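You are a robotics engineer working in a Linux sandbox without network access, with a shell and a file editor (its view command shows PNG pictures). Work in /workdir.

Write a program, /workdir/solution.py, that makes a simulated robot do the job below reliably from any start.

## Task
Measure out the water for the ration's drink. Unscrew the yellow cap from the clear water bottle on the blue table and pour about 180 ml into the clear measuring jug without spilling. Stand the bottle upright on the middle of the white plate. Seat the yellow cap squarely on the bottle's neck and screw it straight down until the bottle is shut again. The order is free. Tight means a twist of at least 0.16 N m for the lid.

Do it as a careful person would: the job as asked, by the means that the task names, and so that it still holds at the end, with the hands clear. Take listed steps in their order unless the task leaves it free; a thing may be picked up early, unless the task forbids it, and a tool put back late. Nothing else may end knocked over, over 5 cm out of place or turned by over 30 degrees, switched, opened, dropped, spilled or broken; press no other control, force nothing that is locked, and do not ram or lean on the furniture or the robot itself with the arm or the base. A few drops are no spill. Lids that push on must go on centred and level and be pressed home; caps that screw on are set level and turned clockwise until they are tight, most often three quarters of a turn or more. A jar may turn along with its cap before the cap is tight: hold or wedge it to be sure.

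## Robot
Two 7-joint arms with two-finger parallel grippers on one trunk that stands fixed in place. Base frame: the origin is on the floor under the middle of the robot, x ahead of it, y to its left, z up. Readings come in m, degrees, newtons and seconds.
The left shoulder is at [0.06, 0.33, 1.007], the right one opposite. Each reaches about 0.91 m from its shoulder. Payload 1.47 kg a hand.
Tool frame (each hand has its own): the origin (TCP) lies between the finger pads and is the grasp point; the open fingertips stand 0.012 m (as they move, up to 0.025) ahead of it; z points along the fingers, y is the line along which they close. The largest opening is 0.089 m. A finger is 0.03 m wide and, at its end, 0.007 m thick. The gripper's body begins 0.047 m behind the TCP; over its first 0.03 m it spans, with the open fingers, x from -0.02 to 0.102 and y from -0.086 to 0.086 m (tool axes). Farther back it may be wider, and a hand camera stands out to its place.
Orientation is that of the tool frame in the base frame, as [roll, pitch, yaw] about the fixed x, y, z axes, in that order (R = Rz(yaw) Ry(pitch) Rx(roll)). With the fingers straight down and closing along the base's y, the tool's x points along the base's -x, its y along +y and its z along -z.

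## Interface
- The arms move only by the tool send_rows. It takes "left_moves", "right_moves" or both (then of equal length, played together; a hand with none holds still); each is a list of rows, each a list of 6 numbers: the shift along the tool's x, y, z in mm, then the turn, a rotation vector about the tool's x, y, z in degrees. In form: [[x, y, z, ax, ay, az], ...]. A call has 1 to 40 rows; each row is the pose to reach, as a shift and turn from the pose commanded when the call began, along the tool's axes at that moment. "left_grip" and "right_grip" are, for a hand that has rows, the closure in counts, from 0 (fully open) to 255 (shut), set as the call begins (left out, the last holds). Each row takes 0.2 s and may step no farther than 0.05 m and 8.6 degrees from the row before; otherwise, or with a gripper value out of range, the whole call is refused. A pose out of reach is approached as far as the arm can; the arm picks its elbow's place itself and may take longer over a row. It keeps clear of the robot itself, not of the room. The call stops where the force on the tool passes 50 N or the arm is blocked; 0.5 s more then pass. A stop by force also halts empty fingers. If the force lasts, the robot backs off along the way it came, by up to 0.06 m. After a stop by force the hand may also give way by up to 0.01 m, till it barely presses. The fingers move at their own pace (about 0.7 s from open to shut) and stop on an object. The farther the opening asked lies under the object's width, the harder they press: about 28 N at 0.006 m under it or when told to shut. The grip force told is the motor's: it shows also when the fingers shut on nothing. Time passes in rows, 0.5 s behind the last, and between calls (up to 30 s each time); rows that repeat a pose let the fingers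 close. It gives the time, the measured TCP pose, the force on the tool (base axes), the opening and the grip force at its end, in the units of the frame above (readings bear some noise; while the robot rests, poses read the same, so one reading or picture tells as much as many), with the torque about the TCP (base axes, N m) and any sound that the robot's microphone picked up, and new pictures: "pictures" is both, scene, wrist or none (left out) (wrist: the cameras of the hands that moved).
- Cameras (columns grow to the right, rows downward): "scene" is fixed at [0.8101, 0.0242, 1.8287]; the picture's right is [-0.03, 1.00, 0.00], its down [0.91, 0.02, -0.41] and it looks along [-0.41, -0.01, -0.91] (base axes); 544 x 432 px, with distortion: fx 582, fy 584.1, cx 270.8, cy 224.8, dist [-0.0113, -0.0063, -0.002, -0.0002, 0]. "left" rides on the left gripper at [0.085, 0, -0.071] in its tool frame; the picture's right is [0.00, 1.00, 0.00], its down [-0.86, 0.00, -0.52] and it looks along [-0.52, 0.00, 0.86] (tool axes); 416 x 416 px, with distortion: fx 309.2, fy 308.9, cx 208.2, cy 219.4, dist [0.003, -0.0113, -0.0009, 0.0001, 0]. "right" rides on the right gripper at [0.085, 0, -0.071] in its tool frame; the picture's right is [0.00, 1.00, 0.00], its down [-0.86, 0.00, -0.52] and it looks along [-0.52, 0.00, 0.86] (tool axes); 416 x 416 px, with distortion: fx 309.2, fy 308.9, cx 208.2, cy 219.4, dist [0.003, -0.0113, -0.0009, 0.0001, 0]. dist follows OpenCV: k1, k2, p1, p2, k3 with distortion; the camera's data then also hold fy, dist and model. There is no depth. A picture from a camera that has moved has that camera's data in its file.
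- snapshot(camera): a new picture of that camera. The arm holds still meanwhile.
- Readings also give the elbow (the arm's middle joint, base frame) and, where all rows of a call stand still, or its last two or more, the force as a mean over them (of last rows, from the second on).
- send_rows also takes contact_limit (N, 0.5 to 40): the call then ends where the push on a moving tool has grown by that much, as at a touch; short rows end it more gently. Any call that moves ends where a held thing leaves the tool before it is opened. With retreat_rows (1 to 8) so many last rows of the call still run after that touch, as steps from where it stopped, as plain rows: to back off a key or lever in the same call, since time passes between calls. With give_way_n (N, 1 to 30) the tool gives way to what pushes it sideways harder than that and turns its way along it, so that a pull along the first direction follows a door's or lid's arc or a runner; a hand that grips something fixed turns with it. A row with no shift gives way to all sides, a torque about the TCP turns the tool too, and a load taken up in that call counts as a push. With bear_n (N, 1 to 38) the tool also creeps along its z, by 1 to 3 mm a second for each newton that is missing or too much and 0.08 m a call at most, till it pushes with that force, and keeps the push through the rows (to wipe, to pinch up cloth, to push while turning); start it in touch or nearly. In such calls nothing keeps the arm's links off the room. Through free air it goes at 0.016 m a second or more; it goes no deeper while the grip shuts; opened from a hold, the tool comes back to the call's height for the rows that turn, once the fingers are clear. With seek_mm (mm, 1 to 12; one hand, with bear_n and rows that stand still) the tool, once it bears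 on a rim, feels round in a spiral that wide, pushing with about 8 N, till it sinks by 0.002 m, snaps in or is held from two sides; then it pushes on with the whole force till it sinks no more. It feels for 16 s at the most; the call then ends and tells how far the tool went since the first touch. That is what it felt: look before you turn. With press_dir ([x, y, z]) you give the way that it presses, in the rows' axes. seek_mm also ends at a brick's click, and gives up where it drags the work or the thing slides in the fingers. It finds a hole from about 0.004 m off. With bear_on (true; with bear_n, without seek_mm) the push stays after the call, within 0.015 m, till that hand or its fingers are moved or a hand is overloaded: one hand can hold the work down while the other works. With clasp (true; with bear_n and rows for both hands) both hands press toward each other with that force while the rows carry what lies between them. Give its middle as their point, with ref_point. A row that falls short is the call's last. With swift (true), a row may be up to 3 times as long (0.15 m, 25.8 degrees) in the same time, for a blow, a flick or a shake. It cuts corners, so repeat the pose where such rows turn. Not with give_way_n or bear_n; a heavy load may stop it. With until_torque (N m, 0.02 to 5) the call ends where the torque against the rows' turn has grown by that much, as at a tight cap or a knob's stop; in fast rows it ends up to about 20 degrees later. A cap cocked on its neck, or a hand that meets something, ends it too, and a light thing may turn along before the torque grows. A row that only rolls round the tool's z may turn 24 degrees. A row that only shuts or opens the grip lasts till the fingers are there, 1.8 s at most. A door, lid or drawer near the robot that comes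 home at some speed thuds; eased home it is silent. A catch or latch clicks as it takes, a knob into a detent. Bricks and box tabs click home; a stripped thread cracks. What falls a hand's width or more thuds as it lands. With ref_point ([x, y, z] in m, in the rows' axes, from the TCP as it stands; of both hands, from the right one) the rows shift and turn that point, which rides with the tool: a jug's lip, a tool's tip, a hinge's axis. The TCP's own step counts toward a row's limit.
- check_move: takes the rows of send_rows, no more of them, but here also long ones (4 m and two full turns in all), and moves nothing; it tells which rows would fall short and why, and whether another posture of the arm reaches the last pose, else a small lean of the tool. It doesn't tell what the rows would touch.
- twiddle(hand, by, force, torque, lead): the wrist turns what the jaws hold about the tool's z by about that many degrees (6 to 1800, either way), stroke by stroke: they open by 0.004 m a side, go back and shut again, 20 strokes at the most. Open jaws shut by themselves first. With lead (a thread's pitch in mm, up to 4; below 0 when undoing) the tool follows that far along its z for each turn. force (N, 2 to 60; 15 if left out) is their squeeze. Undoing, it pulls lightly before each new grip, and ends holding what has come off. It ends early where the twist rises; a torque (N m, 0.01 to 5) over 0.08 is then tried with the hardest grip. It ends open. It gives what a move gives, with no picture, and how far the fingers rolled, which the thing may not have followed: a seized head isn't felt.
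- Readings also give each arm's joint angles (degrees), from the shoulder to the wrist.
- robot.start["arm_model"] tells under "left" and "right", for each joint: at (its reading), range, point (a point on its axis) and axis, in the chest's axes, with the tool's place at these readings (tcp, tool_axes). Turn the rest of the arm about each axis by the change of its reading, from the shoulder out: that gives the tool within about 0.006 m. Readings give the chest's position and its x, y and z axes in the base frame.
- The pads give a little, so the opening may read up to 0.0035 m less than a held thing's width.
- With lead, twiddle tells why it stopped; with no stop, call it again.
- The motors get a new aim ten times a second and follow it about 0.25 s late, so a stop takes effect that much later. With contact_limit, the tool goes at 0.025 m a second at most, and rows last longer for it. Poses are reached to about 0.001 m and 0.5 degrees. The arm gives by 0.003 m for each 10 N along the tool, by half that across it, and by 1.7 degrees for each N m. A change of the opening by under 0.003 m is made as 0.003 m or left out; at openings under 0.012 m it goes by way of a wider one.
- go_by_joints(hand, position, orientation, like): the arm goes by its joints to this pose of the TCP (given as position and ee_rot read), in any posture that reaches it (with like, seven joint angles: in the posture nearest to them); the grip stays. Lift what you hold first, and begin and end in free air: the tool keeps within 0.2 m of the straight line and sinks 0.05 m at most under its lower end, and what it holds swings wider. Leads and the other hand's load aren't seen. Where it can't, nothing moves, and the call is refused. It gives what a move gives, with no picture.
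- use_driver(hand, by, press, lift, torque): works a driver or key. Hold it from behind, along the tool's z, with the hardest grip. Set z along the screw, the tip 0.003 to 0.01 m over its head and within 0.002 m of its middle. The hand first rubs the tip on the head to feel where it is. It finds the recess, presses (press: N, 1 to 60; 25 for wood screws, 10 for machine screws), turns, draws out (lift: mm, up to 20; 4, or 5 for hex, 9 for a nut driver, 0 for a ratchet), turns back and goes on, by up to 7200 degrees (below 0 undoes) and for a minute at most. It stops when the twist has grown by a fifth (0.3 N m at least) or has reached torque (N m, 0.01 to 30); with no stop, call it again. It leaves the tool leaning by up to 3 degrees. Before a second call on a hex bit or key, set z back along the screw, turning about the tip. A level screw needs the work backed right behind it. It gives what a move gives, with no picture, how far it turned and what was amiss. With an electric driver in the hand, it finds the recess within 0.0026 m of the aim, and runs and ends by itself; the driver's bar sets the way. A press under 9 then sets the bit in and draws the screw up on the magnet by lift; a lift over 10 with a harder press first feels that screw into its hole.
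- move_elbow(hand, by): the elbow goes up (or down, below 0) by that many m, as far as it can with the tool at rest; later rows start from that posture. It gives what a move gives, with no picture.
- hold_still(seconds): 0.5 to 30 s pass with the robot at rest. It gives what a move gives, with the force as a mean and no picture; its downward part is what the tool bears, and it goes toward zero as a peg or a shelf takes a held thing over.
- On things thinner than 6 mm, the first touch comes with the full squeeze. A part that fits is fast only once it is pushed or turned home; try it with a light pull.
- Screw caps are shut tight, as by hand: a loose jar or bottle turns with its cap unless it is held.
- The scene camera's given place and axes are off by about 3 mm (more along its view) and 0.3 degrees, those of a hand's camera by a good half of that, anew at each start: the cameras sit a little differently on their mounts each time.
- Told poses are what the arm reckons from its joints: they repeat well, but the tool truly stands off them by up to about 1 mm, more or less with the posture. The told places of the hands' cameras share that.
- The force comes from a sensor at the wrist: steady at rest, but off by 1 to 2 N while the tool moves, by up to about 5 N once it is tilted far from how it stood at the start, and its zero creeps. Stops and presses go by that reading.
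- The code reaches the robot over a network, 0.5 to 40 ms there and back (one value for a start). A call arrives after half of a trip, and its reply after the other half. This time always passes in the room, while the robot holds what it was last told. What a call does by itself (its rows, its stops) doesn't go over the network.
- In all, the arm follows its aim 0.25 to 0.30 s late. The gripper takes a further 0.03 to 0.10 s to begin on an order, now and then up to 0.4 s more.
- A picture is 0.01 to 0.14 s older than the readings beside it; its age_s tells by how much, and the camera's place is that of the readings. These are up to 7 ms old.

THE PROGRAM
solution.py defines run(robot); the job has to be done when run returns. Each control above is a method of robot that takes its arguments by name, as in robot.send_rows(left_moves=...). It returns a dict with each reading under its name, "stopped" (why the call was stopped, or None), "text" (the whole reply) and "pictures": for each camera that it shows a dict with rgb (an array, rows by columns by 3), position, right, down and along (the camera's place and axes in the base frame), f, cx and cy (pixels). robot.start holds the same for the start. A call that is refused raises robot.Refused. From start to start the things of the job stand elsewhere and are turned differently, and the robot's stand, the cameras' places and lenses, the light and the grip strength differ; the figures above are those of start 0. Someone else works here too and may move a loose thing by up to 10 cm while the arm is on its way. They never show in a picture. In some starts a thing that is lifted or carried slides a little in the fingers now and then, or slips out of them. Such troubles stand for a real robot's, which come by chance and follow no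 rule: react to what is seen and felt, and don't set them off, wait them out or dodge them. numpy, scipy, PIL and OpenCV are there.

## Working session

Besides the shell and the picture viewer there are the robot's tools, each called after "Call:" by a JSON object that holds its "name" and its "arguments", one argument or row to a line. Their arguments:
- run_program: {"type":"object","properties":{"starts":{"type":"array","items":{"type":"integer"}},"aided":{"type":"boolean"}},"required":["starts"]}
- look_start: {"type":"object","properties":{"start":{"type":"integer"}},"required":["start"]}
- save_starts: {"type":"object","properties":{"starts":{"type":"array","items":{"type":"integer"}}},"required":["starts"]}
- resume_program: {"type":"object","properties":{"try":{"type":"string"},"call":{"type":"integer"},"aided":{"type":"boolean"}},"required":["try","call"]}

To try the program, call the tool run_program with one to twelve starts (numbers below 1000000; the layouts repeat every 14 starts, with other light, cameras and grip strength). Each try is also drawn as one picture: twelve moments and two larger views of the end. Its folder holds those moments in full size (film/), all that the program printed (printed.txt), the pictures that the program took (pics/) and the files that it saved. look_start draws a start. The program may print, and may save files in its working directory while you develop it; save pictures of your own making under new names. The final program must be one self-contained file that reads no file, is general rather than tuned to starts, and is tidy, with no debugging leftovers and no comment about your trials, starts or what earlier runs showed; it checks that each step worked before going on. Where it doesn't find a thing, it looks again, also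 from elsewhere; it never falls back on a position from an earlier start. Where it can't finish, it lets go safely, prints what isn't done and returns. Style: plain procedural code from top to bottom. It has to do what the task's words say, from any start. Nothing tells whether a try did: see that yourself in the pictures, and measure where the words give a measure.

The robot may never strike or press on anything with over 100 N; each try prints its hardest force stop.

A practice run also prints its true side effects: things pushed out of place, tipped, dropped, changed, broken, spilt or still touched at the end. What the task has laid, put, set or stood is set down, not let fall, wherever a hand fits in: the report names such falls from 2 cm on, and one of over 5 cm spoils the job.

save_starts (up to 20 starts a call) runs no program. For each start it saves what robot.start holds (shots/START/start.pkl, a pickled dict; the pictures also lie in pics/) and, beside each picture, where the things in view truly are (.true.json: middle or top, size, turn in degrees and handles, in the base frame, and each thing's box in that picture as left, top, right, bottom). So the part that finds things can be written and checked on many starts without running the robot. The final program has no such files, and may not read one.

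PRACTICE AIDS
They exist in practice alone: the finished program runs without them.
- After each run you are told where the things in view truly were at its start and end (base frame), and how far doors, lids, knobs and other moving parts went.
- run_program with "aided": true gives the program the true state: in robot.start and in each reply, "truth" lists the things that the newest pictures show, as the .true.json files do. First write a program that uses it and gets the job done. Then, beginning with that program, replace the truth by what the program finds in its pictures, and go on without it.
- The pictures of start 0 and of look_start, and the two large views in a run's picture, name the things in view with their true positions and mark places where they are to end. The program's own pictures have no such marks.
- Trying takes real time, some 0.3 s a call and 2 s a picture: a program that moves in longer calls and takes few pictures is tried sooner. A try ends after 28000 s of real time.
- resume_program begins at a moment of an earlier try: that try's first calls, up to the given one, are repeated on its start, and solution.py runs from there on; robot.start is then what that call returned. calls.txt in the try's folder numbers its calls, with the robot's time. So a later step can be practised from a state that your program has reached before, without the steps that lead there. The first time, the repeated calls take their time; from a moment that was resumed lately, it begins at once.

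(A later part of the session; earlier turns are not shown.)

View /workdir/dev/m_scene0.png

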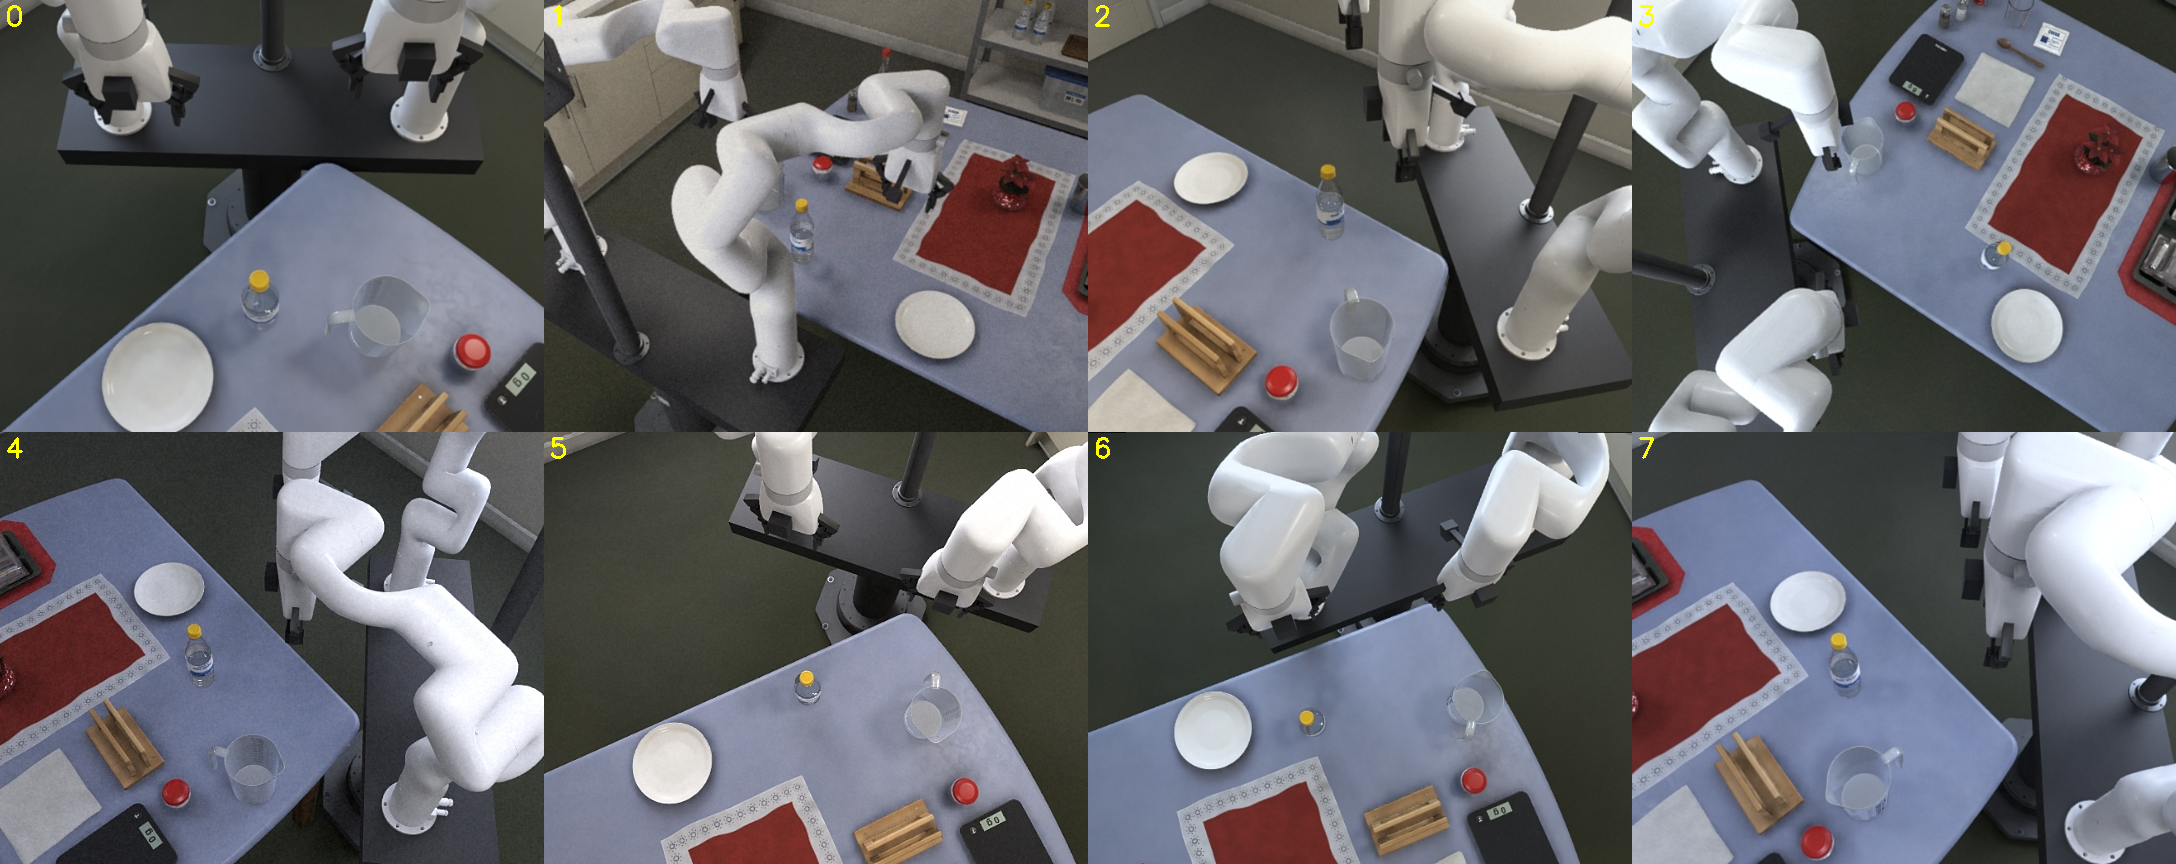

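View /workdir/dev/m_scene1.png

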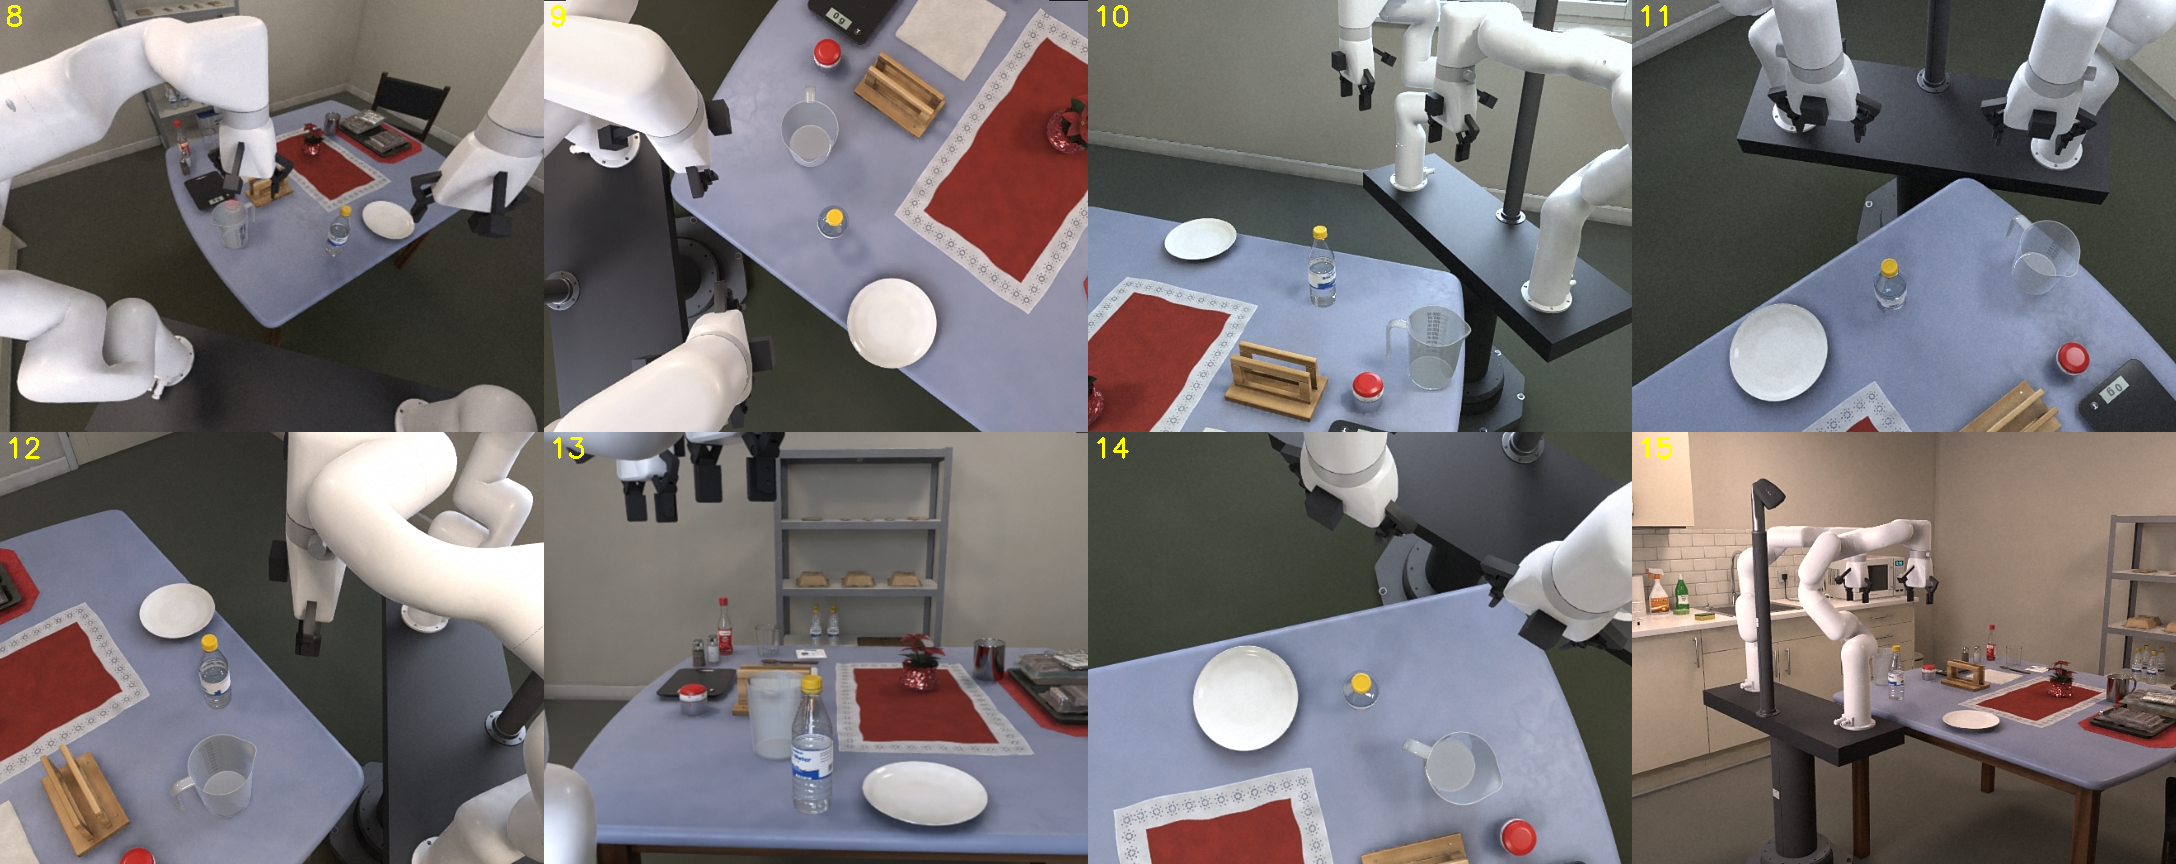

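View /workdir/dev/m_right0.png

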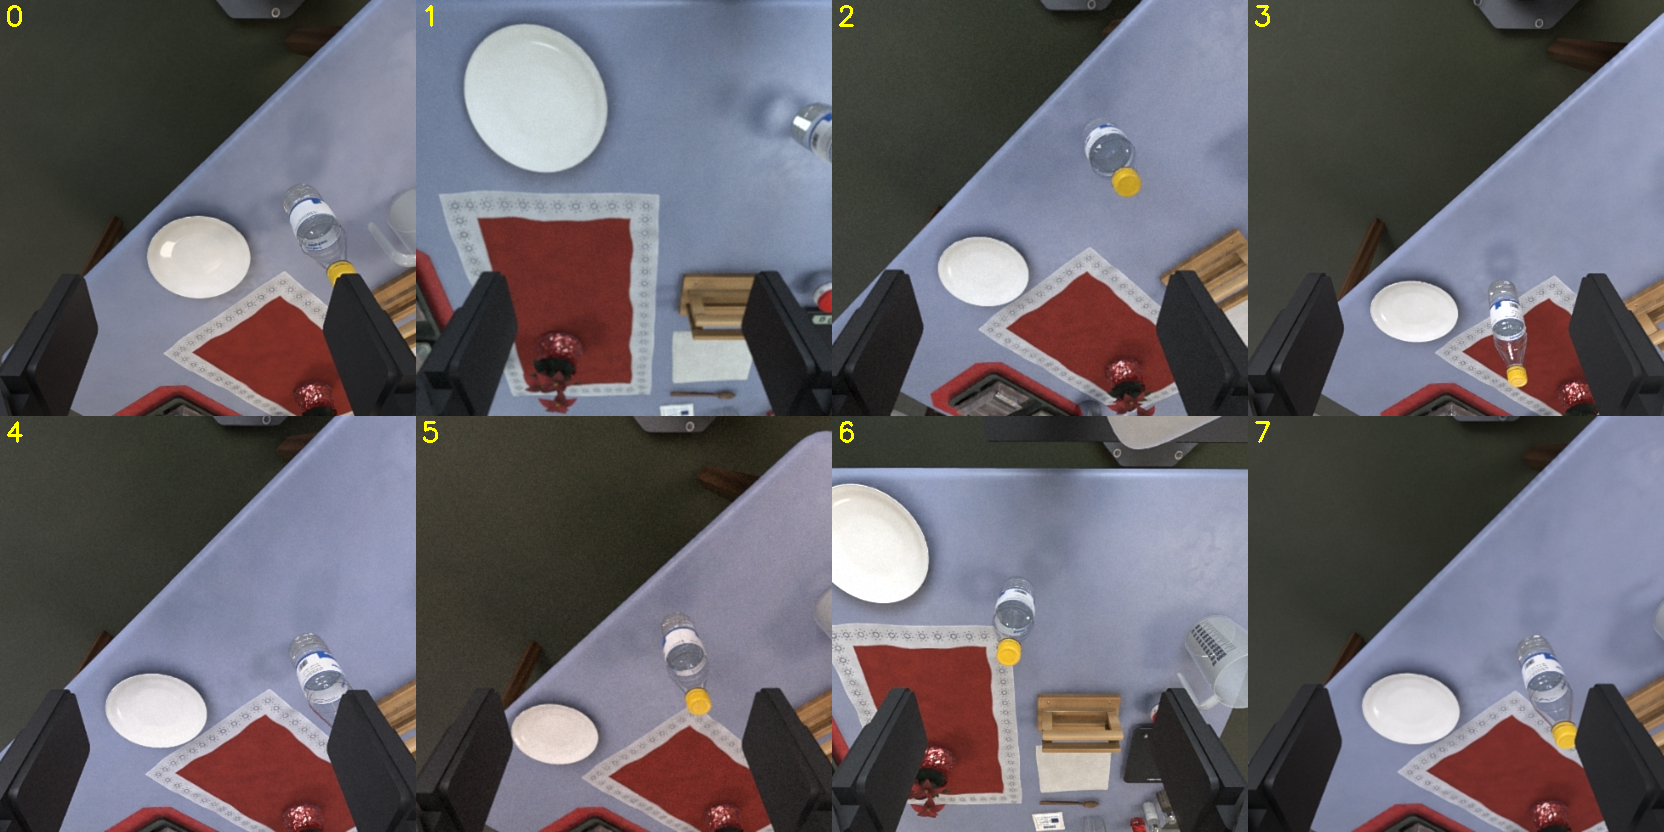

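View /workdir/dev/m_left0.png

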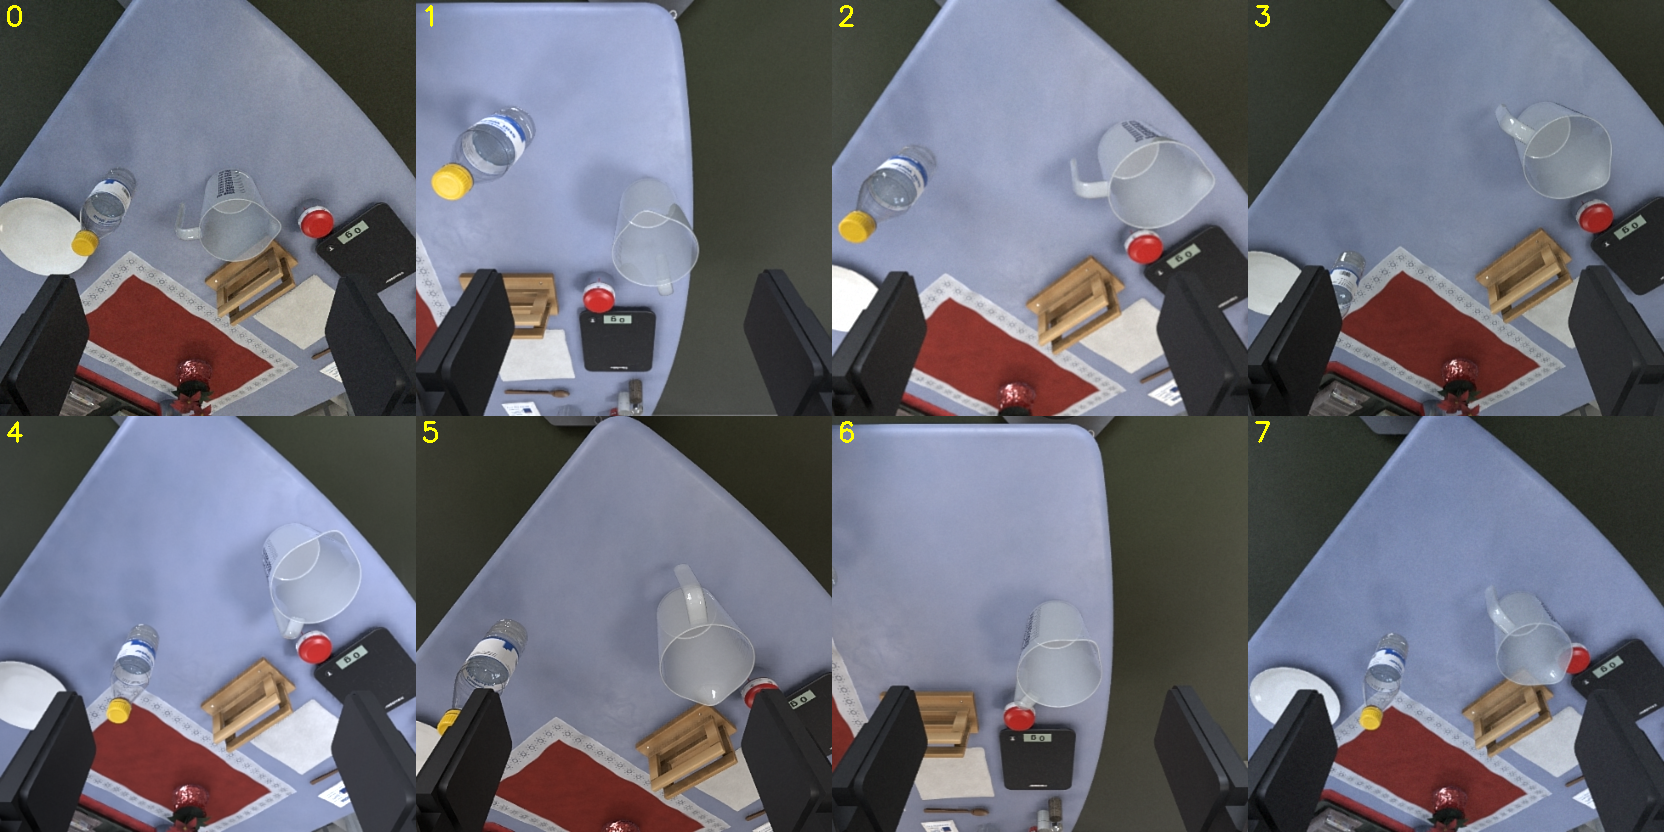

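```bash
cd /workdir; python3 - <<'E'
import pickle,numpy as np
np.set_printoptions(precision=4,suppress=True,linewidth=200)
from scipy.spatial.transform import Rotation as Rot
for s in range(20):
    d=pickle.load(open(f'shots/{s}/start.pkl','rb'))
    print(s,d['left_position'],d['left_ee_rot'],d['right_position'],d['right_ee_rot'],d['right_joint angles'],d['chest position'],d['pictures']['left']['f'],d['pictures']['right']['f'],d['pictures']['left']['rgb'].shape)
# zero configuration
for s in (0,1,6):
  d=pickle.load(open(f'shots/{s}/start.pkl','rb'))
  for h in ('left','right'):
    m=d['arm_model'][h]
    R=np.eye(3);t=np.zeros(3)
    print(h)
    for i in range(7):
        a=np.array(m['axis'][i]);p=np.array(m['point'][i])
        print(i,R@a,R@p+t)
        Ri=Rot.from_rotvec(a/np.linalg.norm(a)*np.radians(-m['at'][i])).as_matrix()
        t=t+R@(p-Ri@p);R=R@Ri
    print(R@np.array(m['tcp'])+t, (R@np.array(m['tool_axes']).T).T)
E
```

```text
0 [0.3545, 0.1661, 1.2356] [180.0, 0.0, 179.9] [0.3549, -0.1653, 1.17] [180.0, 0.0, -180.0] [63.3, -26.4, -23.4, 105.9, -10.3, 98.5, -139.4] [-0.0, -0.0, 1.0069] 309.2 309.2 (416, 416, 3)
1 [0.3166, -0.0484, 1.1627] [-180.0, 0.0, 180.0] [0.327, -0.5002, 1.1562] [-180.0, 0.1, 180.0] [-56.0, -29.7, 15.5, 112.0, 7.7, 96.7, 138.5] [-0.0002, -0.0001, 1.0071] 309.2 309.2 (416, 416, 3)
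2 [0.3431, 0.1892, 1.1742] [-180.0, 0.0, 180.0] [0.3733, -0.1161, 1.2245] [180.0, 0.1, 179.9] [42.9, -11.3, -6.9, 85.7, -1.5, 105.6, -144.2] [0.0, 0.0001, 1.007] 309.2 309.2 (416, 416, 3)
3 [0.3748, 0.1129, 1.2252] [-180.0, 0.0, 180.0] [0.3215, -0.2234, 1.1916] [180.0, 0.0, -180.0] [69.4, -38.0, -25.7, 107.5, -16.2, 107.0, -136.2] [0.0, 0.0001, 1.0071] 309.2 309.2 (416, 416, 3)
4 [0.349, 0.1776, 1.2154] [180.0, -0.1, -179.9] [0.3697, -0.1289, 1.1451] [-180.0, 0.1, 180.0] [57.5, -20.4, -18.7, 106.7, -6.5, 92.6, -140.5] [-0.0, -0.0002, 1.0071] 309.2 309.2 (416, 416, 3)
5 [0.3686, 0.1316, 1.1391] [179.9, 0.0, -180.0] [0.3561, -0.1638, 1.1918] [180.0, 0.0, 179.9] [67.6, -25.0, -26.0, 100.5, -10.9, 102.1, -138.5] [0.0, 0.0001, 1.007] 309.2 309.2 (416, 416, 3)
6 [0.3157, -0.0587, 1.164] [180.0, 0.1, 179.9] [0.2621, -0.3816, 1.2175] [180.0, 0.0, 180.0] [-58.9, -46.2, 17.7, 108.0, 14.1, 116.2, 139.9] [-0.0001, -0.0001, 1.007] 309.2 309.2 (416, 416, 3)
7 [0.348, 0.1782, 1.2286] [-179.9, -0.1, -180.0] [0.3797, -0.0944, 1.1652] [-180.0, 0.0, -180.0] [43.0, -12.7, -5.5, 97.6, -1.2, 95.1, -142.5] [-0.0001, 0.0, 1.0071] 309.2 309.2 (416, 416, 3)
8 [0.3599, 0.1561, 1.1549] [179.9, 0.1, 179.9] [0.3294, -0.2122, 1.182] [180.0, 0.0, 180.0] [70.0, -36.6, -26.5, 108.4, -16.0, 104.6, -136.0] [-0.0001, 0.0001, 1.0071] 309.2 309.2 (416, 416, 3)
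9 [0.3571, 0.1612, 1.209] [180.0, 0.0, -180.0] [0.3736, -0.1182, 1.2263] [-180.0, 0.0, -180.0] [48.8, -11.6, -11.9, 85.3, -2.5, 106.0, -143.5] [0.0, 0.0001, 1.0071] 309.2 309.2 (416, 416, 3)
10 [0.3269, 0.2157, 1.1797] [180.0, 0.0, 180.0] [0.3777, -0.1056, 1.1796] [180.0, 0.1, 179.9] [51.3, -13.8, -13.0, 95.7, -3.2, 97.6, -141.7] [-0.0, 0.0001, 1.0071] 309.2 309.2 (416, 416, 3)
11 [0.3403, 0.194, 1.1559] [180.0, 0.0, 180.0] [0.3714, -0.1252, 1.1576] [-180.0, -0.1, 179.9] [58.0, -18.9, -19.0, 103.4, -6.1, 94.6, -140.5] [-0.0001, 0.0002, 1.0069] 309.2 309.2 (416, 416, 3)
12 [0.3589, 0.156, 1.2096] [179.9, 0.0, 180.0] [0.3742, -0.1155, 1.2104] [-180.0, 0.0, -180.0] [46.5, -12.6, -9.8, 89.4, -2.2, 103.1, -143.5] [-0.0001, 0.0, 1.0071] 309.2 309.2 (416, 416, 3)
13 [0.3816, 0.088, 1.2047] [179.9, 0.1, 179.9] [0.3371, -0.1988, 1.2295] [180.0, 0.0, -180.0] [68.7, -28.4, -26.0, 95.3, -12.8, 110.2, -138.9] [-0.0001, 0.0001, 1.0069] 309.2 309.2 (416, 416, 3)
14 [0.3661, 0.1387, 1.2068] [-179.9, 0.1, 180.0] [0.3743, -0.1142, 1.2013] [179.9, 0.0, -180.0] [52.7, -13.6, -14.6, 91.6, -3.4, 101.5, -142.1] [0.0001, 0.0001, 1.0072] 309.2 309.2 (416, 416, 3)
15 [0.3187, -0.0331, 1.1396] [180.0, 0.0, -180.0] [0.3277, -0.3745, 1.1678] [-180.0, 0.0, -180.0] [-59.8, -43.3, 26.5, 113.9, 18.5, 105.5, 145.2] [-0.0001, 0.0002, 1.0068] 309.2 309.2 (416, 416, 3)
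16 [0.3583, 0.1581, 1.1998] [179.9, 0.0, 179.9] [0.3526, -0.1703, 1.1961] [-180.0, 0.0, 180.0] [68.5, -26.2, -26.4, 100.3, -11.6, 103.2, -138.2] [0.0, 0.0, 1.007] 309.2 309.2 (416, 416, 3)
17 [0.3844, 0.0723, 1.1565] [179.9, 0.1, 179.8] [0.3263, -0.217, 1.1822] [179.9, 0.1, 180.0] [69.8, -37.6, -26.2, 108.9, -16.3, 105.0, -135.9] [0.0, 0.0, 1.0071] 309.2 309.2 (416, 416, 3)
18 [0.3435, 0.1874, 1.166] [-180.0, 0.0, 180.0] [0.3764, -0.1082, 1.2056] [180.0, 0.0, 180.0] [48.2, -11.9, -10.7, 89.5, -2.3, 102.2, -142.8] [-0.0, 0.0, 1.0069] 309.2 309.2 (416, 416, 3)
19 [0.3762, 0.1094, 1.1476] [180.0, 0.1, 179.8] [0.3604, -0.1536, 1.2066] [180.0, 0.0, -180.0] [61.9, -20.8, -22.3, 95.6, -8.0, 103.6, -140.9] [0.0, -0.0, 1.0069] 309.2 309.2 (416, 416, 3)
left
0 [ 0.  0. -1.] [0.06 0.33 0.  ]
1 [0. 1. 0.] [0.06 0.33 0.  ]
2 [ 0. -0. -1.] [0.06  0.33  0.293]
3 [0.0001 1.     0.    ] [0.1125 0.33   0.293 ]
4 [ 0. -0. -1.] [0.035  0.33   0.6356]
5 [ 0.0001  1.     -0.    ] [0.035  0.33   0.6356]
6 [ 0. -0. -1.] [-0.0409  0.33    0.7325]
[-0.0409  0.33    0.8823] [[-1. -0. -0.]
 [ 0. -1.  0.]
 [-0.  0.  1.]]
right
0 [0. 0. 1.] [ 0.06 -0.33  0.  ]
1 [-0.0001  1.      0.    ] [ 0.06 -0.33  0.  ]
2 [-0.      0.0001  1.    ] [ 0.0599 -0.33    0.293 ]
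3 [ 0.  1. -0.] [ 0.1125 -0.33    0.293 ]
4 [-0.  0.  1.] [ 0.035  -0.33    0.6356]
5 [-0.      1.     -0.0001] [ 0.035  -0.33    0.6356]
6 [0.0002 0.0001 1.    ] [-0.0409 -0.33    0.7326]
[-0.0409 -0.33    0.8824] [[-1.     -0.0001  0.0002]
 [ 0.0001 -1.      0.0001]
 [ 0.0002  0.0001  1.    ]]
left
0 [ 0.  0. -1.] [0.06 0.33 0.  ]
1 [-0.  1.  0.] [0.06 0.33 0.  ]
2 [ 0.0001 -0.     -1.0001] [0.06  0.33  0.293]
3 [-0.  1.  0.] [0.1124 0.33   0.293 ]
4 [ 0.0002  0.     -1.    ] [0.035  0.33   0.6355]
5 [-0.  1.  0.] [0.035  0.33   0.6355]
6 [ 0.0001  0.     -1.    ] [-0.041   0.33    0.7325]
[-0.041   0.33    0.8823] [[-1.      0.     -0.0001]
 [-0.     -1.     -0.    ]
 [-0.0001 -0.      1.    ]]
right
0 [0. 0. 1.] [ 0.06 -0.33  0.  ]
1 [-0.  1.  0.] [ 0.06 -0.33  0.  ]
2 [ 0.0001 -0.      1.    ] [ 0.06  -0.33   0.293]
3 [ 0.0001  1.     -0.    ] [ 0.1125 -0.33    0.293 ]
4 [0.0001 0.0001 1.    ] [ 0.035  -0.33    0.6356]
5 [ 0.0001  1.     -0.    ] [ 0.035  -0.33    0.6356]
6 [ 0. -0.  1.] [-0.041  -0.3299  0.7326]
[-0.0411 -0.3299  0.8824] [[-1.  0.  0.]
 [-0. -1. -0.]
 [ 0. -0.  1.]]
left
0 [ 0.  0. -1.] [0.06 0.33 0.  ]
1 [0.0001 1.     0.    ] [0.06 0.33 0.  ]
2 [ 0.0001  0.     -1.    ] [0.06  0.33  0.293]
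3 [ 0.  1. -0.] [0.1125 0.33   0.293 ]
4 [ 0.0001 -0.0001 -1.    ] [0.035  0.33   0.6355]
5 [-0.      1.     -0.0001] [0.035  0.33   0.6355]
6 [-0. -0. -1.] [-0.041   0.3301  0.7325]
[-0.041   0.3301  0.8823] [[-1. -0.  0.]
 [ 0. -1.  0.]
 [ 0.  0.  1.]]
right
0 [0. 0. 1.] [ 0.06 -0.33  0.  ]
1 [-0.  1.  0.] [ 0.06 -0.33  0.  ]
2 [ 0. -0.  1.] [ 0.06  -0.33   0.293]
3 [ 0.      1.0001 -0.    ] [ 0.1125 -0.33    0.293 ]
4 [ 0.0001 -0.      1.    ] [ 0.035  -0.33    0.6355]
5 [ 0.0001  1.     -0.    ] [ 0.035  -0.33    0.6355]
6 [0.0002 0.     1.    ] [-0.0409 -0.33    0.7325]
[-0.0409 -0.33    0.8823] [[-1.     -0.      0.0002]
 [ 0.     -1.      0.    ]
 [ 0.0002  0.      1.    ]]
```

Call:
{"name": "look_start", "arguments": {
  "start": 1
}}

```text
time_s: 0.0
left_position: [0.3166, -0.0484, 1.1627]
left_ee_rot: [-180.0, 0.0, 180.0]
left_contact_force: [0.0, 0.0, 0.0]
left_moment: [0.0, 0.0, 0.0]
left_opening: 0.0888
left_finger_force: 0.0
left_joint angles: [56.0, -1.0, -0.1, 85.7, 0.0, 95.3, -124.2]
left_elbow: [0.0871, 0.2911, 1.3011]
right_position: [0.327, -0.5002, 1.1562]
right_ee_rot: [-180.0, 0.1, 180.0]
right_contact_force: [0.0, 0.0, 0.0]
right_moment: [0.0, 0.0, 0.0]
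right_opening: 0.0888
right_finger_force: 0.0
right_joint angles: [-56.0, -29.7, 15.5, 112.0, 7.7, 96.7, 138.5]
right_elbow: [0.015, -0.2382, 1.2869]
chest position: [-0.0002, -0.0001, 1.0071]
chest axes: [[1.0, 0.0, 0.0], [0.0, 1.0, 0.0], [0.0, 0.0, 1.0]]
pictures: runs/002_start1/pics/000_scene.png, runs/002_start1/pics/000_right.png, runs/002_start1/pics/000_left.png
```

```bash
cd /workdir; python3 - <<'E'
import pickle,numpy as np,cv2
a=pickle.load(open('shots/15/start.pkl','rb'))['pictures']['scene']['rgb'][:,:,::-1]
b=pickle.load(open('shots/13/start.pkl','rb'))['pictures']['scene']['rgb'][:,:,::-1]
a=cv2.resize(a[30:330,60:360],None,fx=3,fy=3,interpolation=cv2.INTER_CUBIC)
b=cv2.resize(b[220:400,170:350],None,fx=5,fy=5,interpolation=cv2.INTER_CUBIC)
cv2.imwrite('dev/v.png',np.hstack([a,b]))
E
```

```text
(no output)
```

View /workdir/dev/v.png

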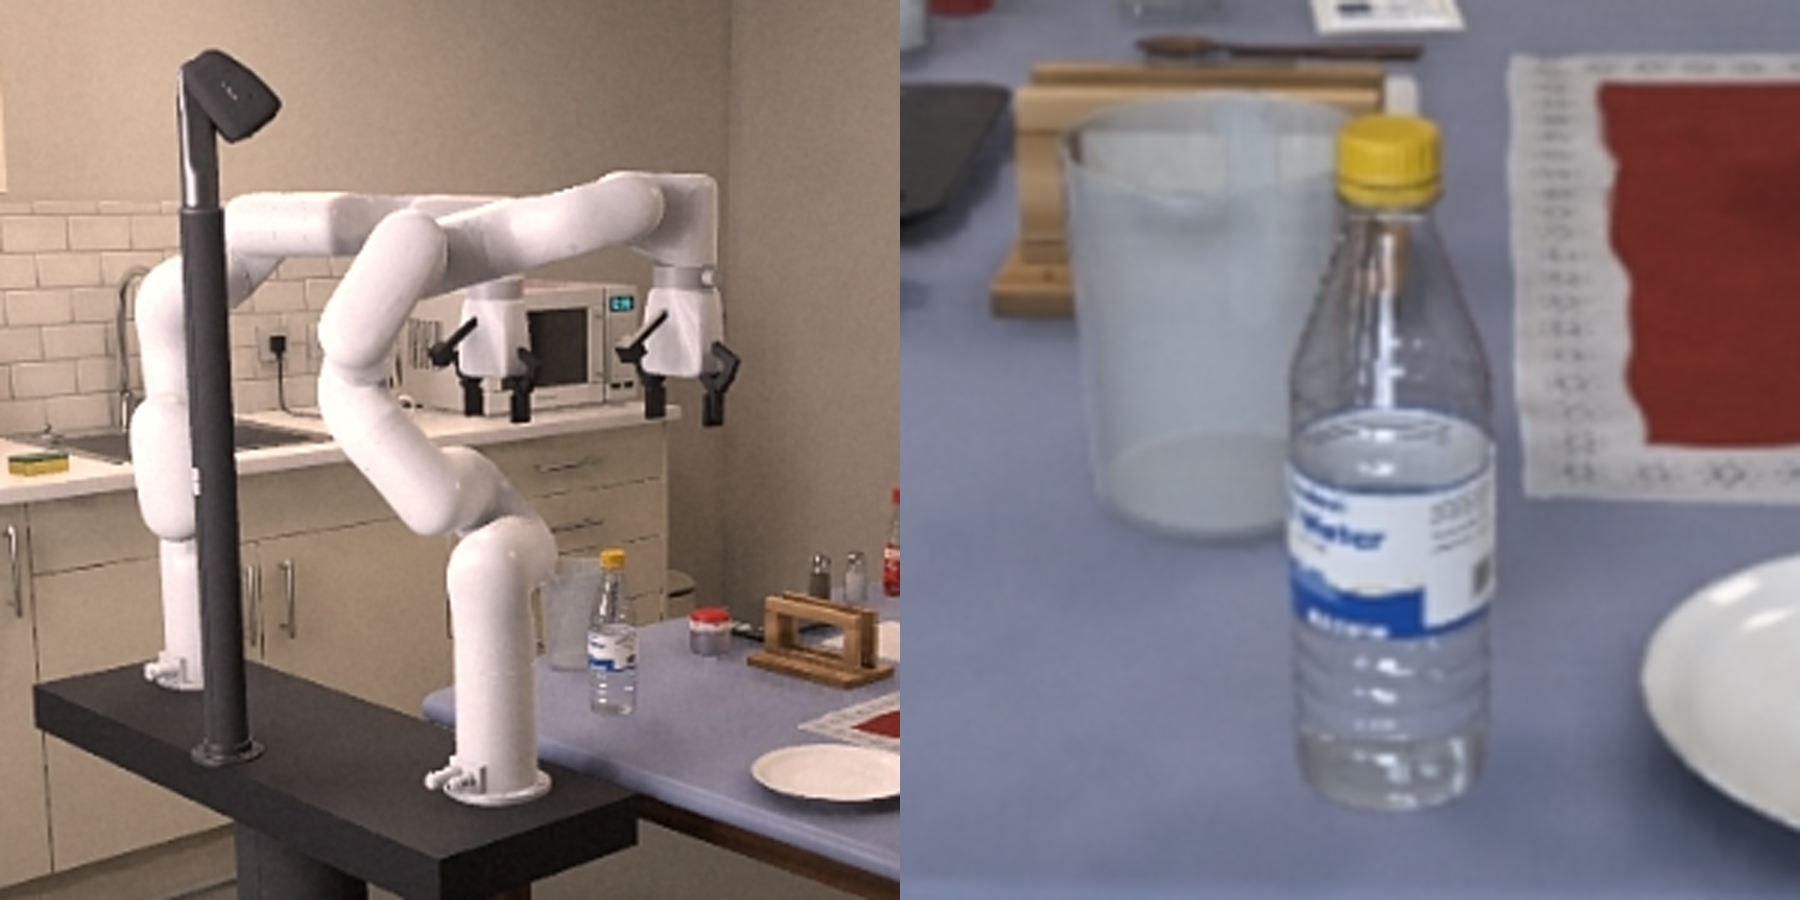

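```bash
cd /workdir; cat > dev/kin.py <<'E'
import numpy as np
from scipy.spatial.transform import Rotation as Rot
np.set_printoptions(precision=4,suppress=True,linewidth=200)
def rotv(v): return Rot.from_rotvec(v).as_matrix()
def axrot(a,t):
    c,s=np.cos(t),np.sin(t);x,y,z=a;C=1-c
    return np.array([[c+x*x*C,x*y*C-z*s,x*z*C+y*s],[y*x*C+z*s,c+y*y*C,y*z*C-x*s],[z*x*C-y*s,z*y*C+x*s,c+z*z*C]])
def model(start,h):
    m=start['arm_model'][h];C=np.array(start['chest axes']).T;c=np.array(start['chest position'])
    ax=np.array(m['axis'])@C.T;ax/=np.linalg.norm(ax,axis=1)[:,None]
    U,_,V=np.linalg.svd(C@np.array(m['tool_axes']).T)
    return dict(at=np.array(m['at']),axis=ax,point=np.array(m['point'])@C.T+c,tcp=C@np.array(m['tcp'])+c,R=U@V,range=np.array(m['range']))
def fk(m,q):
    R=np.eye(3);t=np.zeros(3);P=[];A=[]
    for i in range(7):
        a=m['axis'][i];p=m['point'][i]
        P.append(R@p+t);A.append(R@a)
        Ri=axrot(a,np.radians(q[i]-m['at'][i]))
        t=t+R@(p-Ri@p);R=R@Ri
    return R@m['tcp']+t,R@m['R'],np.array(P),np.array(A)
def ik(m,p,R,q,it=60):
    q=np.array(q,float)
    for _ in range(it):
        pp,RR,P,A=fk(m,q)
        e=np.r_[p-pp,0.3*Rot.from_matrix(R@RR.T).as_rotvec()]
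        if np.linalg.norm(e)<2e-4: return q
        J=np.vstack([np.cross(A,pp-P).T,0.3*A.T])
        d=J.T@np.linalg.solve(J@J.T+1e-4*np.eye(6),e)
        d*=min(1,0.4/np.abs(d).max())
        q=np.clip(q+np.degrees(d),m['range'][:,0]+3,m['range'][:,1]-3)
    return None
def side(yaw,pitch=0,roll=0):
    z=np.array([np.cos(np.radians(yaw)),np.sin(np.radians(yaw)),0]);x=np.array([0,0,1.]);R=np.c_[x,np.cross(z,x),z]
    return R@axrot([0,1,0],np.radians(-pitch))@axrot([0,0,1],np.radians(roll))
E
cat > dev/t1.py <<'E'
import pickle,sys;sys.path.insert(0,'dev')
from kin import *
d=pickle.load(open('shots/0/start.pkl','rb'));m=model(d,'right')
rng=np.random.default_rng(0)
for (x,y,yaw) in [(0.52,-0.004,35),(0.52,-0.004,70),(0.52,-0.004,0),(0.359,-0.219,70),(0.84,-0.325,0),(0.33,-0.627,-20),(0.55,0.33,60)]:
    print(x,y,yaw)
    sols=[]
    for k in range(150):
        q=ik(m,np.array([x,y,0.85]),side(yaw),rng.uniform(m['range'][:,0],m['range'][:,1])*0.8)
        if q is None: continue
        _,_,P,A=fk(m,q)
        if P[5,2]>0.845 and P[3,2]>0.9 and q[1]>-30: sols.append(np.r_[q,P[5,2],P[3]])
    sols.sort(key=lambda s:s[6])
    for s in sols[::max(1,len(sols)//8)]: print('   ',np.round(s[:7]),s[7:])
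E
python3 dev/t1.py
```

```text
0.52 -0.004 35
    [ 110.   63.  -61.  140. -157.   67. -132.] [ 0.9012  0.0117 -0.0576  1.1168]
    [ 118.   81.  -66.  139. -153.   59. -117.] [ 0.8846 -0.0363 -0.0496  1.0337]
    [ 122.   91.  -67.  138. -151.   54. -108.] [ 0.8738 -0.0559 -0.0567  0.9837]
    [ 123.   93.  -67.  137. -151.   53. -106.] [ 0.8707 -0.0599 -0.06    0.97  ]
    [-54.  98.  68. 137. 151.  52. 101.] [ 0.8643  0.2661 -0.5353  0.9439]
    [-50.  86.  66. 138. 152.  58. 112.] [ 0.8783  0.2869 -0.5226  1.0058]
    [-30.  51.  56. 142. 162.  72. 143.] [ 0.9109  0.2945 -0.4157  1.1689]
    [-24.  45.  52. 142. 165.  74. 149.] [ 0.9154  0.2859 -0.386   1.1925]
    [-24.  45.  51. 142. 165.  74. 150.] [ 0.9155  0.2858 -0.3857  1.1927]
0.52 -0.004 70
    [  70.   50.  -53.  135.  148.  106. -144.] [ 0.9118  0.1823 -0.1136  1.1706]
    [  79.   60.  -59.  136.  158.  111. -136.] [ 0.9042  0.1569 -0.0773  1.1308]
    [  83.   66.  -62.  137.  165.  113. -129.] [ 0.8982  0.1405 -0.0594  1.1014]
    [  93.   88.  -67.  137. -172.  114. -109.] [ 0.8748  0.0907 -0.0341  0.9969]
    [  93.   88.  -67.  137. -172.  114. -109.] [ 0.8748  0.0907 -0.0341  0.9969]
    [  93.   88.  -67.  137. -172.  114. -109.] [ 0.8748  0.0906 -0.0341  0.9969]
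    [  97.   96.  -67.  137. -164.  113. -102.] [ 0.8657  0.0747 -0.0368  0.9577]
    [  98.   99.  -68.  136. -160.  112.  -99.] [ 0.8614  0.0676 -0.0403  0.9389]
    [  99.  101.  -68.  136. -158.  111.  -97.] [ 0.8593  0.0642 -0.0425  0.9296]
    [  99.  102.  -68.  136. -158.  111.  -96.] [ 0.8586  0.0632 -0.0433  0.9267]
    [  99.  103.  -68.  136. -157.  110.  -96.] [ 0.8576  0.0616 -0.0446  0.9221]
0.52 -0.004 0
    [-26.  96.  68. 136. 164. 114. 102.] [ 0.8653  0.3418 -0.4108  0.9553]
    [-25.  95.  67. 136. 165. 114. 103.] [ 0.8668  0.3435 -0.4086  0.9621]
    [-23.  91.  67. 137. 169. 115. 106.] [ 0.8714  0.3477 -0.4019  0.9816]
    [-22.  88.  67. 137. 172. 115. 109.] [ 0.8744  0.3498 -0.3969  0.9946]
    [-22.  88.  67. 137. 172. 115. 109.] [ 0.8744  0.3498 -0.3969  0.9946]
    [  -4.   56.   57.  135. -153.  109.  139.] [ 0.9077  0.3211 -0.3053  1.1477]
    [  -3.   55.   56.  135. -152.  109.  141.] [ 0.9087  0.3175 -0.3004  1.1531]
    [  75.   34.  -20.  130. -118.   71.  170.] [ 0.9249  0.1294 -0.1364  1.2221]
0.359 -0.219 70
    [-102.   48.   63.  160.   57.   50. -164.] [ 0.923   0.0562 -0.5692  1.184 ]
    [-106.   54.   65.  161.   51.   45. -160.] [ 0.9212  0.0343 -0.5845  1.1593]
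    [  61.   87.  -65.  163.  148.  169. -146.] [ 0.9129  0.2436 -0.0959  0.9984]
    [-116.   71.   64.  164.   27.   33. -142.] [ 0.9096 -0.0235 -0.6058  1.0819]
    [-117.   72.   63.  164.   23.   33. -139.] [ 0.9075 -0.0295 -0.6062  1.0731]
    [-122.   81.   59.  165.    3.   30. -125.] [ 0.8936 -0.0586 -0.6023  1.0279]
    [-123.   81.   58.  165.    1.   30. -124.] [ 0.8923 -0.0608 -0.6016  1.0243]
    [-124.   83.   57.  165.   -4.   30. -120.] [ 0.8879 -0.0678 -0.5988  1.0127]
    [-127.   87.   54.  165.  -14.   31. -113.] [ 0.8793 -0.0808 -0.5918  0.9904]
    [-127.   88.   54.  165.  -16.   31. -112.] [ 0.8779 -0.0828 -0.5905  0.9866]
    [  67.   96.  -52.  164. -162.  170. -110.] [ 0.8758  0.2114 -0.0818  0.943 ]
    [-132.   95.   49.  163.  -33.   35.  -99.] [ 0.8625 -0.1049 -0.5701  0.9451]
0.84 -0.325 0
    [  35.   64.  -44.   90. -167.   48. -150.] [ 0.9157  0.3093 -0.1986  1.1026]
    [  48.   82.  -65.   88. -160.   42. -128.] [ 0.8967  0.2905 -0.1427  1.0261]
    [  54.  104.  -84.   85. -155.   33. -103.] [ 0.8674  0.2685 -0.1324  0.929 ]
    [-53. 108.  87.  85. 155.  33.  99.] [ 0.8614  0.2677 -0.5214  0.9131]
    [-53. 100.  81.  86. 156.  36. 107.] [ 0.8725  0.2749 -0.5266  0.9455]
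    [-51.  91.  73.  87. 158.  40. 117.] [ 0.8845  0.2837 -0.5251  0.9844]
    [-48.  83.  66.  88. 160.  43. 126.] [ 0.8951  0.2925 -0.5151  1.0226]
    [-41.  71.  53.  89. 165.  47. 140.] [ 0.9084  0.3047 -0.4855  1.0744]
    [-33.  63.  42.  90. 169.  49. 151.] [ 0.9161  0.3123 -0.4525  1.1065]
0.33 -0.627 -20
    [ -10.   37.  -57.  166.  141.  116. -161.] [ 0.922   0.249  -0.4086  1.223 ]
    [   5.   53.  -60.  168.  161.  125. -145.] [ 0.9122  0.3134 -0.3556  1.1609]
    [  17.   70.  -56.  168. -172.  127. -124.] [ 0.8923  0.346  -0.2904  1.079 ]
    [  17.   70.  -56.  168. -172.  127. -124.] [ 0.8923  0.346  -0.2903  1.079 ]
    [  17.   70.  -56.  168. -172.  127. -124.] [ 0.8923  0.3461 -0.2903  1.079 ]
    [  22.   78.  -52.  168. -160.  125. -114.] [ 0.8812  0.3473 -0.2586  1.0379]
    [  26.   83.  -50.  167. -152.  122. -108.] [ 0.8738  0.3429 -0.2375  1.01  ]
    [  31.   89.  -48.  166. -144.  118. -102.] [ 0.8655  0.3321 -0.2131  0.977 ]
    [  46.  -30. -132.  160.  112.   70.  171.] [ 0.9251 -0.0333 -0.4831  1.2446]
0.55 0.33 60
    [  51.   59.    1.   76.  168.   45. -172.] [ 0.9252  0.2337 -0.1123  1.1119]
    [  51.   59.    1.   76.  168.   45. -172.] [ 0.9252  0.2337 -0.1123  1.1119]
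    [ 10. 104.  90.  65. 145.  17. 113.] [ 0.8792  0.33   -0.2278  0.9343]
    [ 10.  99.  83.  66. 146.  20. 121.] [ 0.8889  0.3347 -0.2275  0.9559]
    [ 21.  73.  48.  72. 154.  35. 155.] [ 0.919   0.3174 -0.1905  1.0606]
    [ 29.  66.  34.  74. 158.  39. 166.] [ 0.9237  0.2961 -0.1673  1.0867]
    [ 34.  63.  25.  74. 161.  41. 172.] [ 0.9252  0.2812 -0.1528  1.0979]
    [ 34.  63.  25.  74. 161.  41. 172.] [ 0.9252  0.2812 -0.1528  1.0979]
```

```bash
cd /workdir; cat > dev/base.py <<'E'
import warnings,pickle
warnings.filterwarnings('ignore')
S={}
def pose(h):
    r=S['last'];return np.array(r[h+'_position']),Rot.from_euler('xyz',r[h+'_ee_rot'],degrees=True).as_matrix()
def note(tag,r,hands=('right','left'),full=False):
    S['last']=r
    if full: print(tag,'\n',r['text']);return r
    print(f"{tag} t={r['time_s']} stop={r['stopped']}")
    for h in hands: print('   ',h,r[h+'_position'],r[h+'_ee_rot'],'F',r[h+'_contact_force'],'M',r[h+'_moment'],r[h+'_opening'],r[h+'_finger_force'],r[h+'_joint angles'])
    return r
def rows_to(h,way,step=0.03,turn=6):
    p0,R0=pose(h);rows=[];pa,Ra=p0,R0
    for p,R in way:
        w=Rot.from_matrix(Ra.T@R).as_rotvec()
        n=int(max(1,np.ceil(np.linalg.norm(p-pa)/step),np.ceil(np.degrees(np.linalg.norm(w))/turn)))
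        for k in range(1,n+1):
            pk=pa+(p-pa)*k/n;Rk=Ra@rotv(w*k/n)
            rows.append([*map(float,R0.T@(pk-p0)*1000),*map(float,np.degrees(Rot.from_matrix(R0.T@Rk).as_rotvec()))])
        pa,Ra=p,R
    return rows
def move(h,p,R,tag='move',step=0.03,turn=6,grip=None,full=False,**kw):
    rows=rows_to(h,[(np.array(p,float),R)],step,turn)
    a={h+'_moves':rows}
    if grip is not None:a[h+'_grip']=grip
    return note(tag,S['robot'].send_rows(**a,**kw),(h,),full)
def grip(h,g,full=False,**kw):
    return note('grip',S['robot'].send_rows(**{h+'_moves':[[0]*6]*3,h+'_grip':g},**kw),(h,),full)
def jump(h,p,R,like,full=False):
    return note('jump',S['robot'].go_by_joints(hand=h,position=list(map(float,p)),orientation=list(map(float,Rot.from_matrix(R).as_euler('xyz',degrees=True))),like=list(map(float,like))),(h,),full)
def down(yaw):
    return axrot([0,0,1],np.radians(yaw))@np.diag([-1.,1,-1])
def snap(c):
    r=S['robot'].snapshot(camera=c);return r
def truth(r,name):
    for t in r.get('truth',[]) if isinstance(r.get('truth'),list) else r['truth']['things']:
        if t['name']==name:return t
E
cat > dev/e1.py <<'E'
def run(robot):
    S['robot']=robot;S['last']=robot.start
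    print(robot.start['truth'])
    m=model(robot.start,'right')
    b=np.array([0.52,-0.004,0.845]);R=side(45)
    pre=b-0.12*R[:,2]
    q=ik(m,pre+[0,0,0.2],R,[-40,60,60,140,150,60,130]);print(q)
    jump('right',pre+[0,0,0.2],R,q,full=True)
    snap('right')
    move('right',pre+[0,0,0.1],R)
    move('right',pre,R,pictures='both')
    move('right',b,R,step=0.02,pictures='wrist')
    for k in range(3): note('still',robot.hold_still(seconds=2),('right',),full=(k==0))
    grip('right',255,pictures='both',full=True)
    move('right',b+[0,0,0.02],R,step=0.01,pictures='wrist')
    for k in range(6): note('still',robot.hold_still(seconds=2),('right',))
    for k in range(4): note('still',robot.hold_still(seconds=20),('right',))
    move('right',b+[0,0,0.12],R)
    note('still',robot.hold_still(seconds=2),('right',))
    for a in (30,60,90,60,30,0):
        move('right',b+[0,0,0.12],side(45,0,-a),pictures='both' if a==90 else 'none')
        note('still',robot.hold_still(seconds=2),('right',))
    move('right',b+[0,0,0.01],R)
    note('still',robot.hold_still(seconds=2),('right',))
    move('right',b+[0,0,-0.003],R,step=0.002,contact_limit=3,full=True)
    note('still',robot.hold_still(seconds=2),('right',))
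    c=np.array([0.52,-0.004,0.96]);L=down(-45)
    move('left',c+[0,0,0.12],L,pictures='both')
    move('left',c+[0,0,0.04],L,pictures='wrist')
    move('left',c+[0,0,0.006],L,step=0.01,pictures='both')
E
cat dev/kin.py dev/base.py dev/e1.py > solution.py
```

```text
(no output)
```

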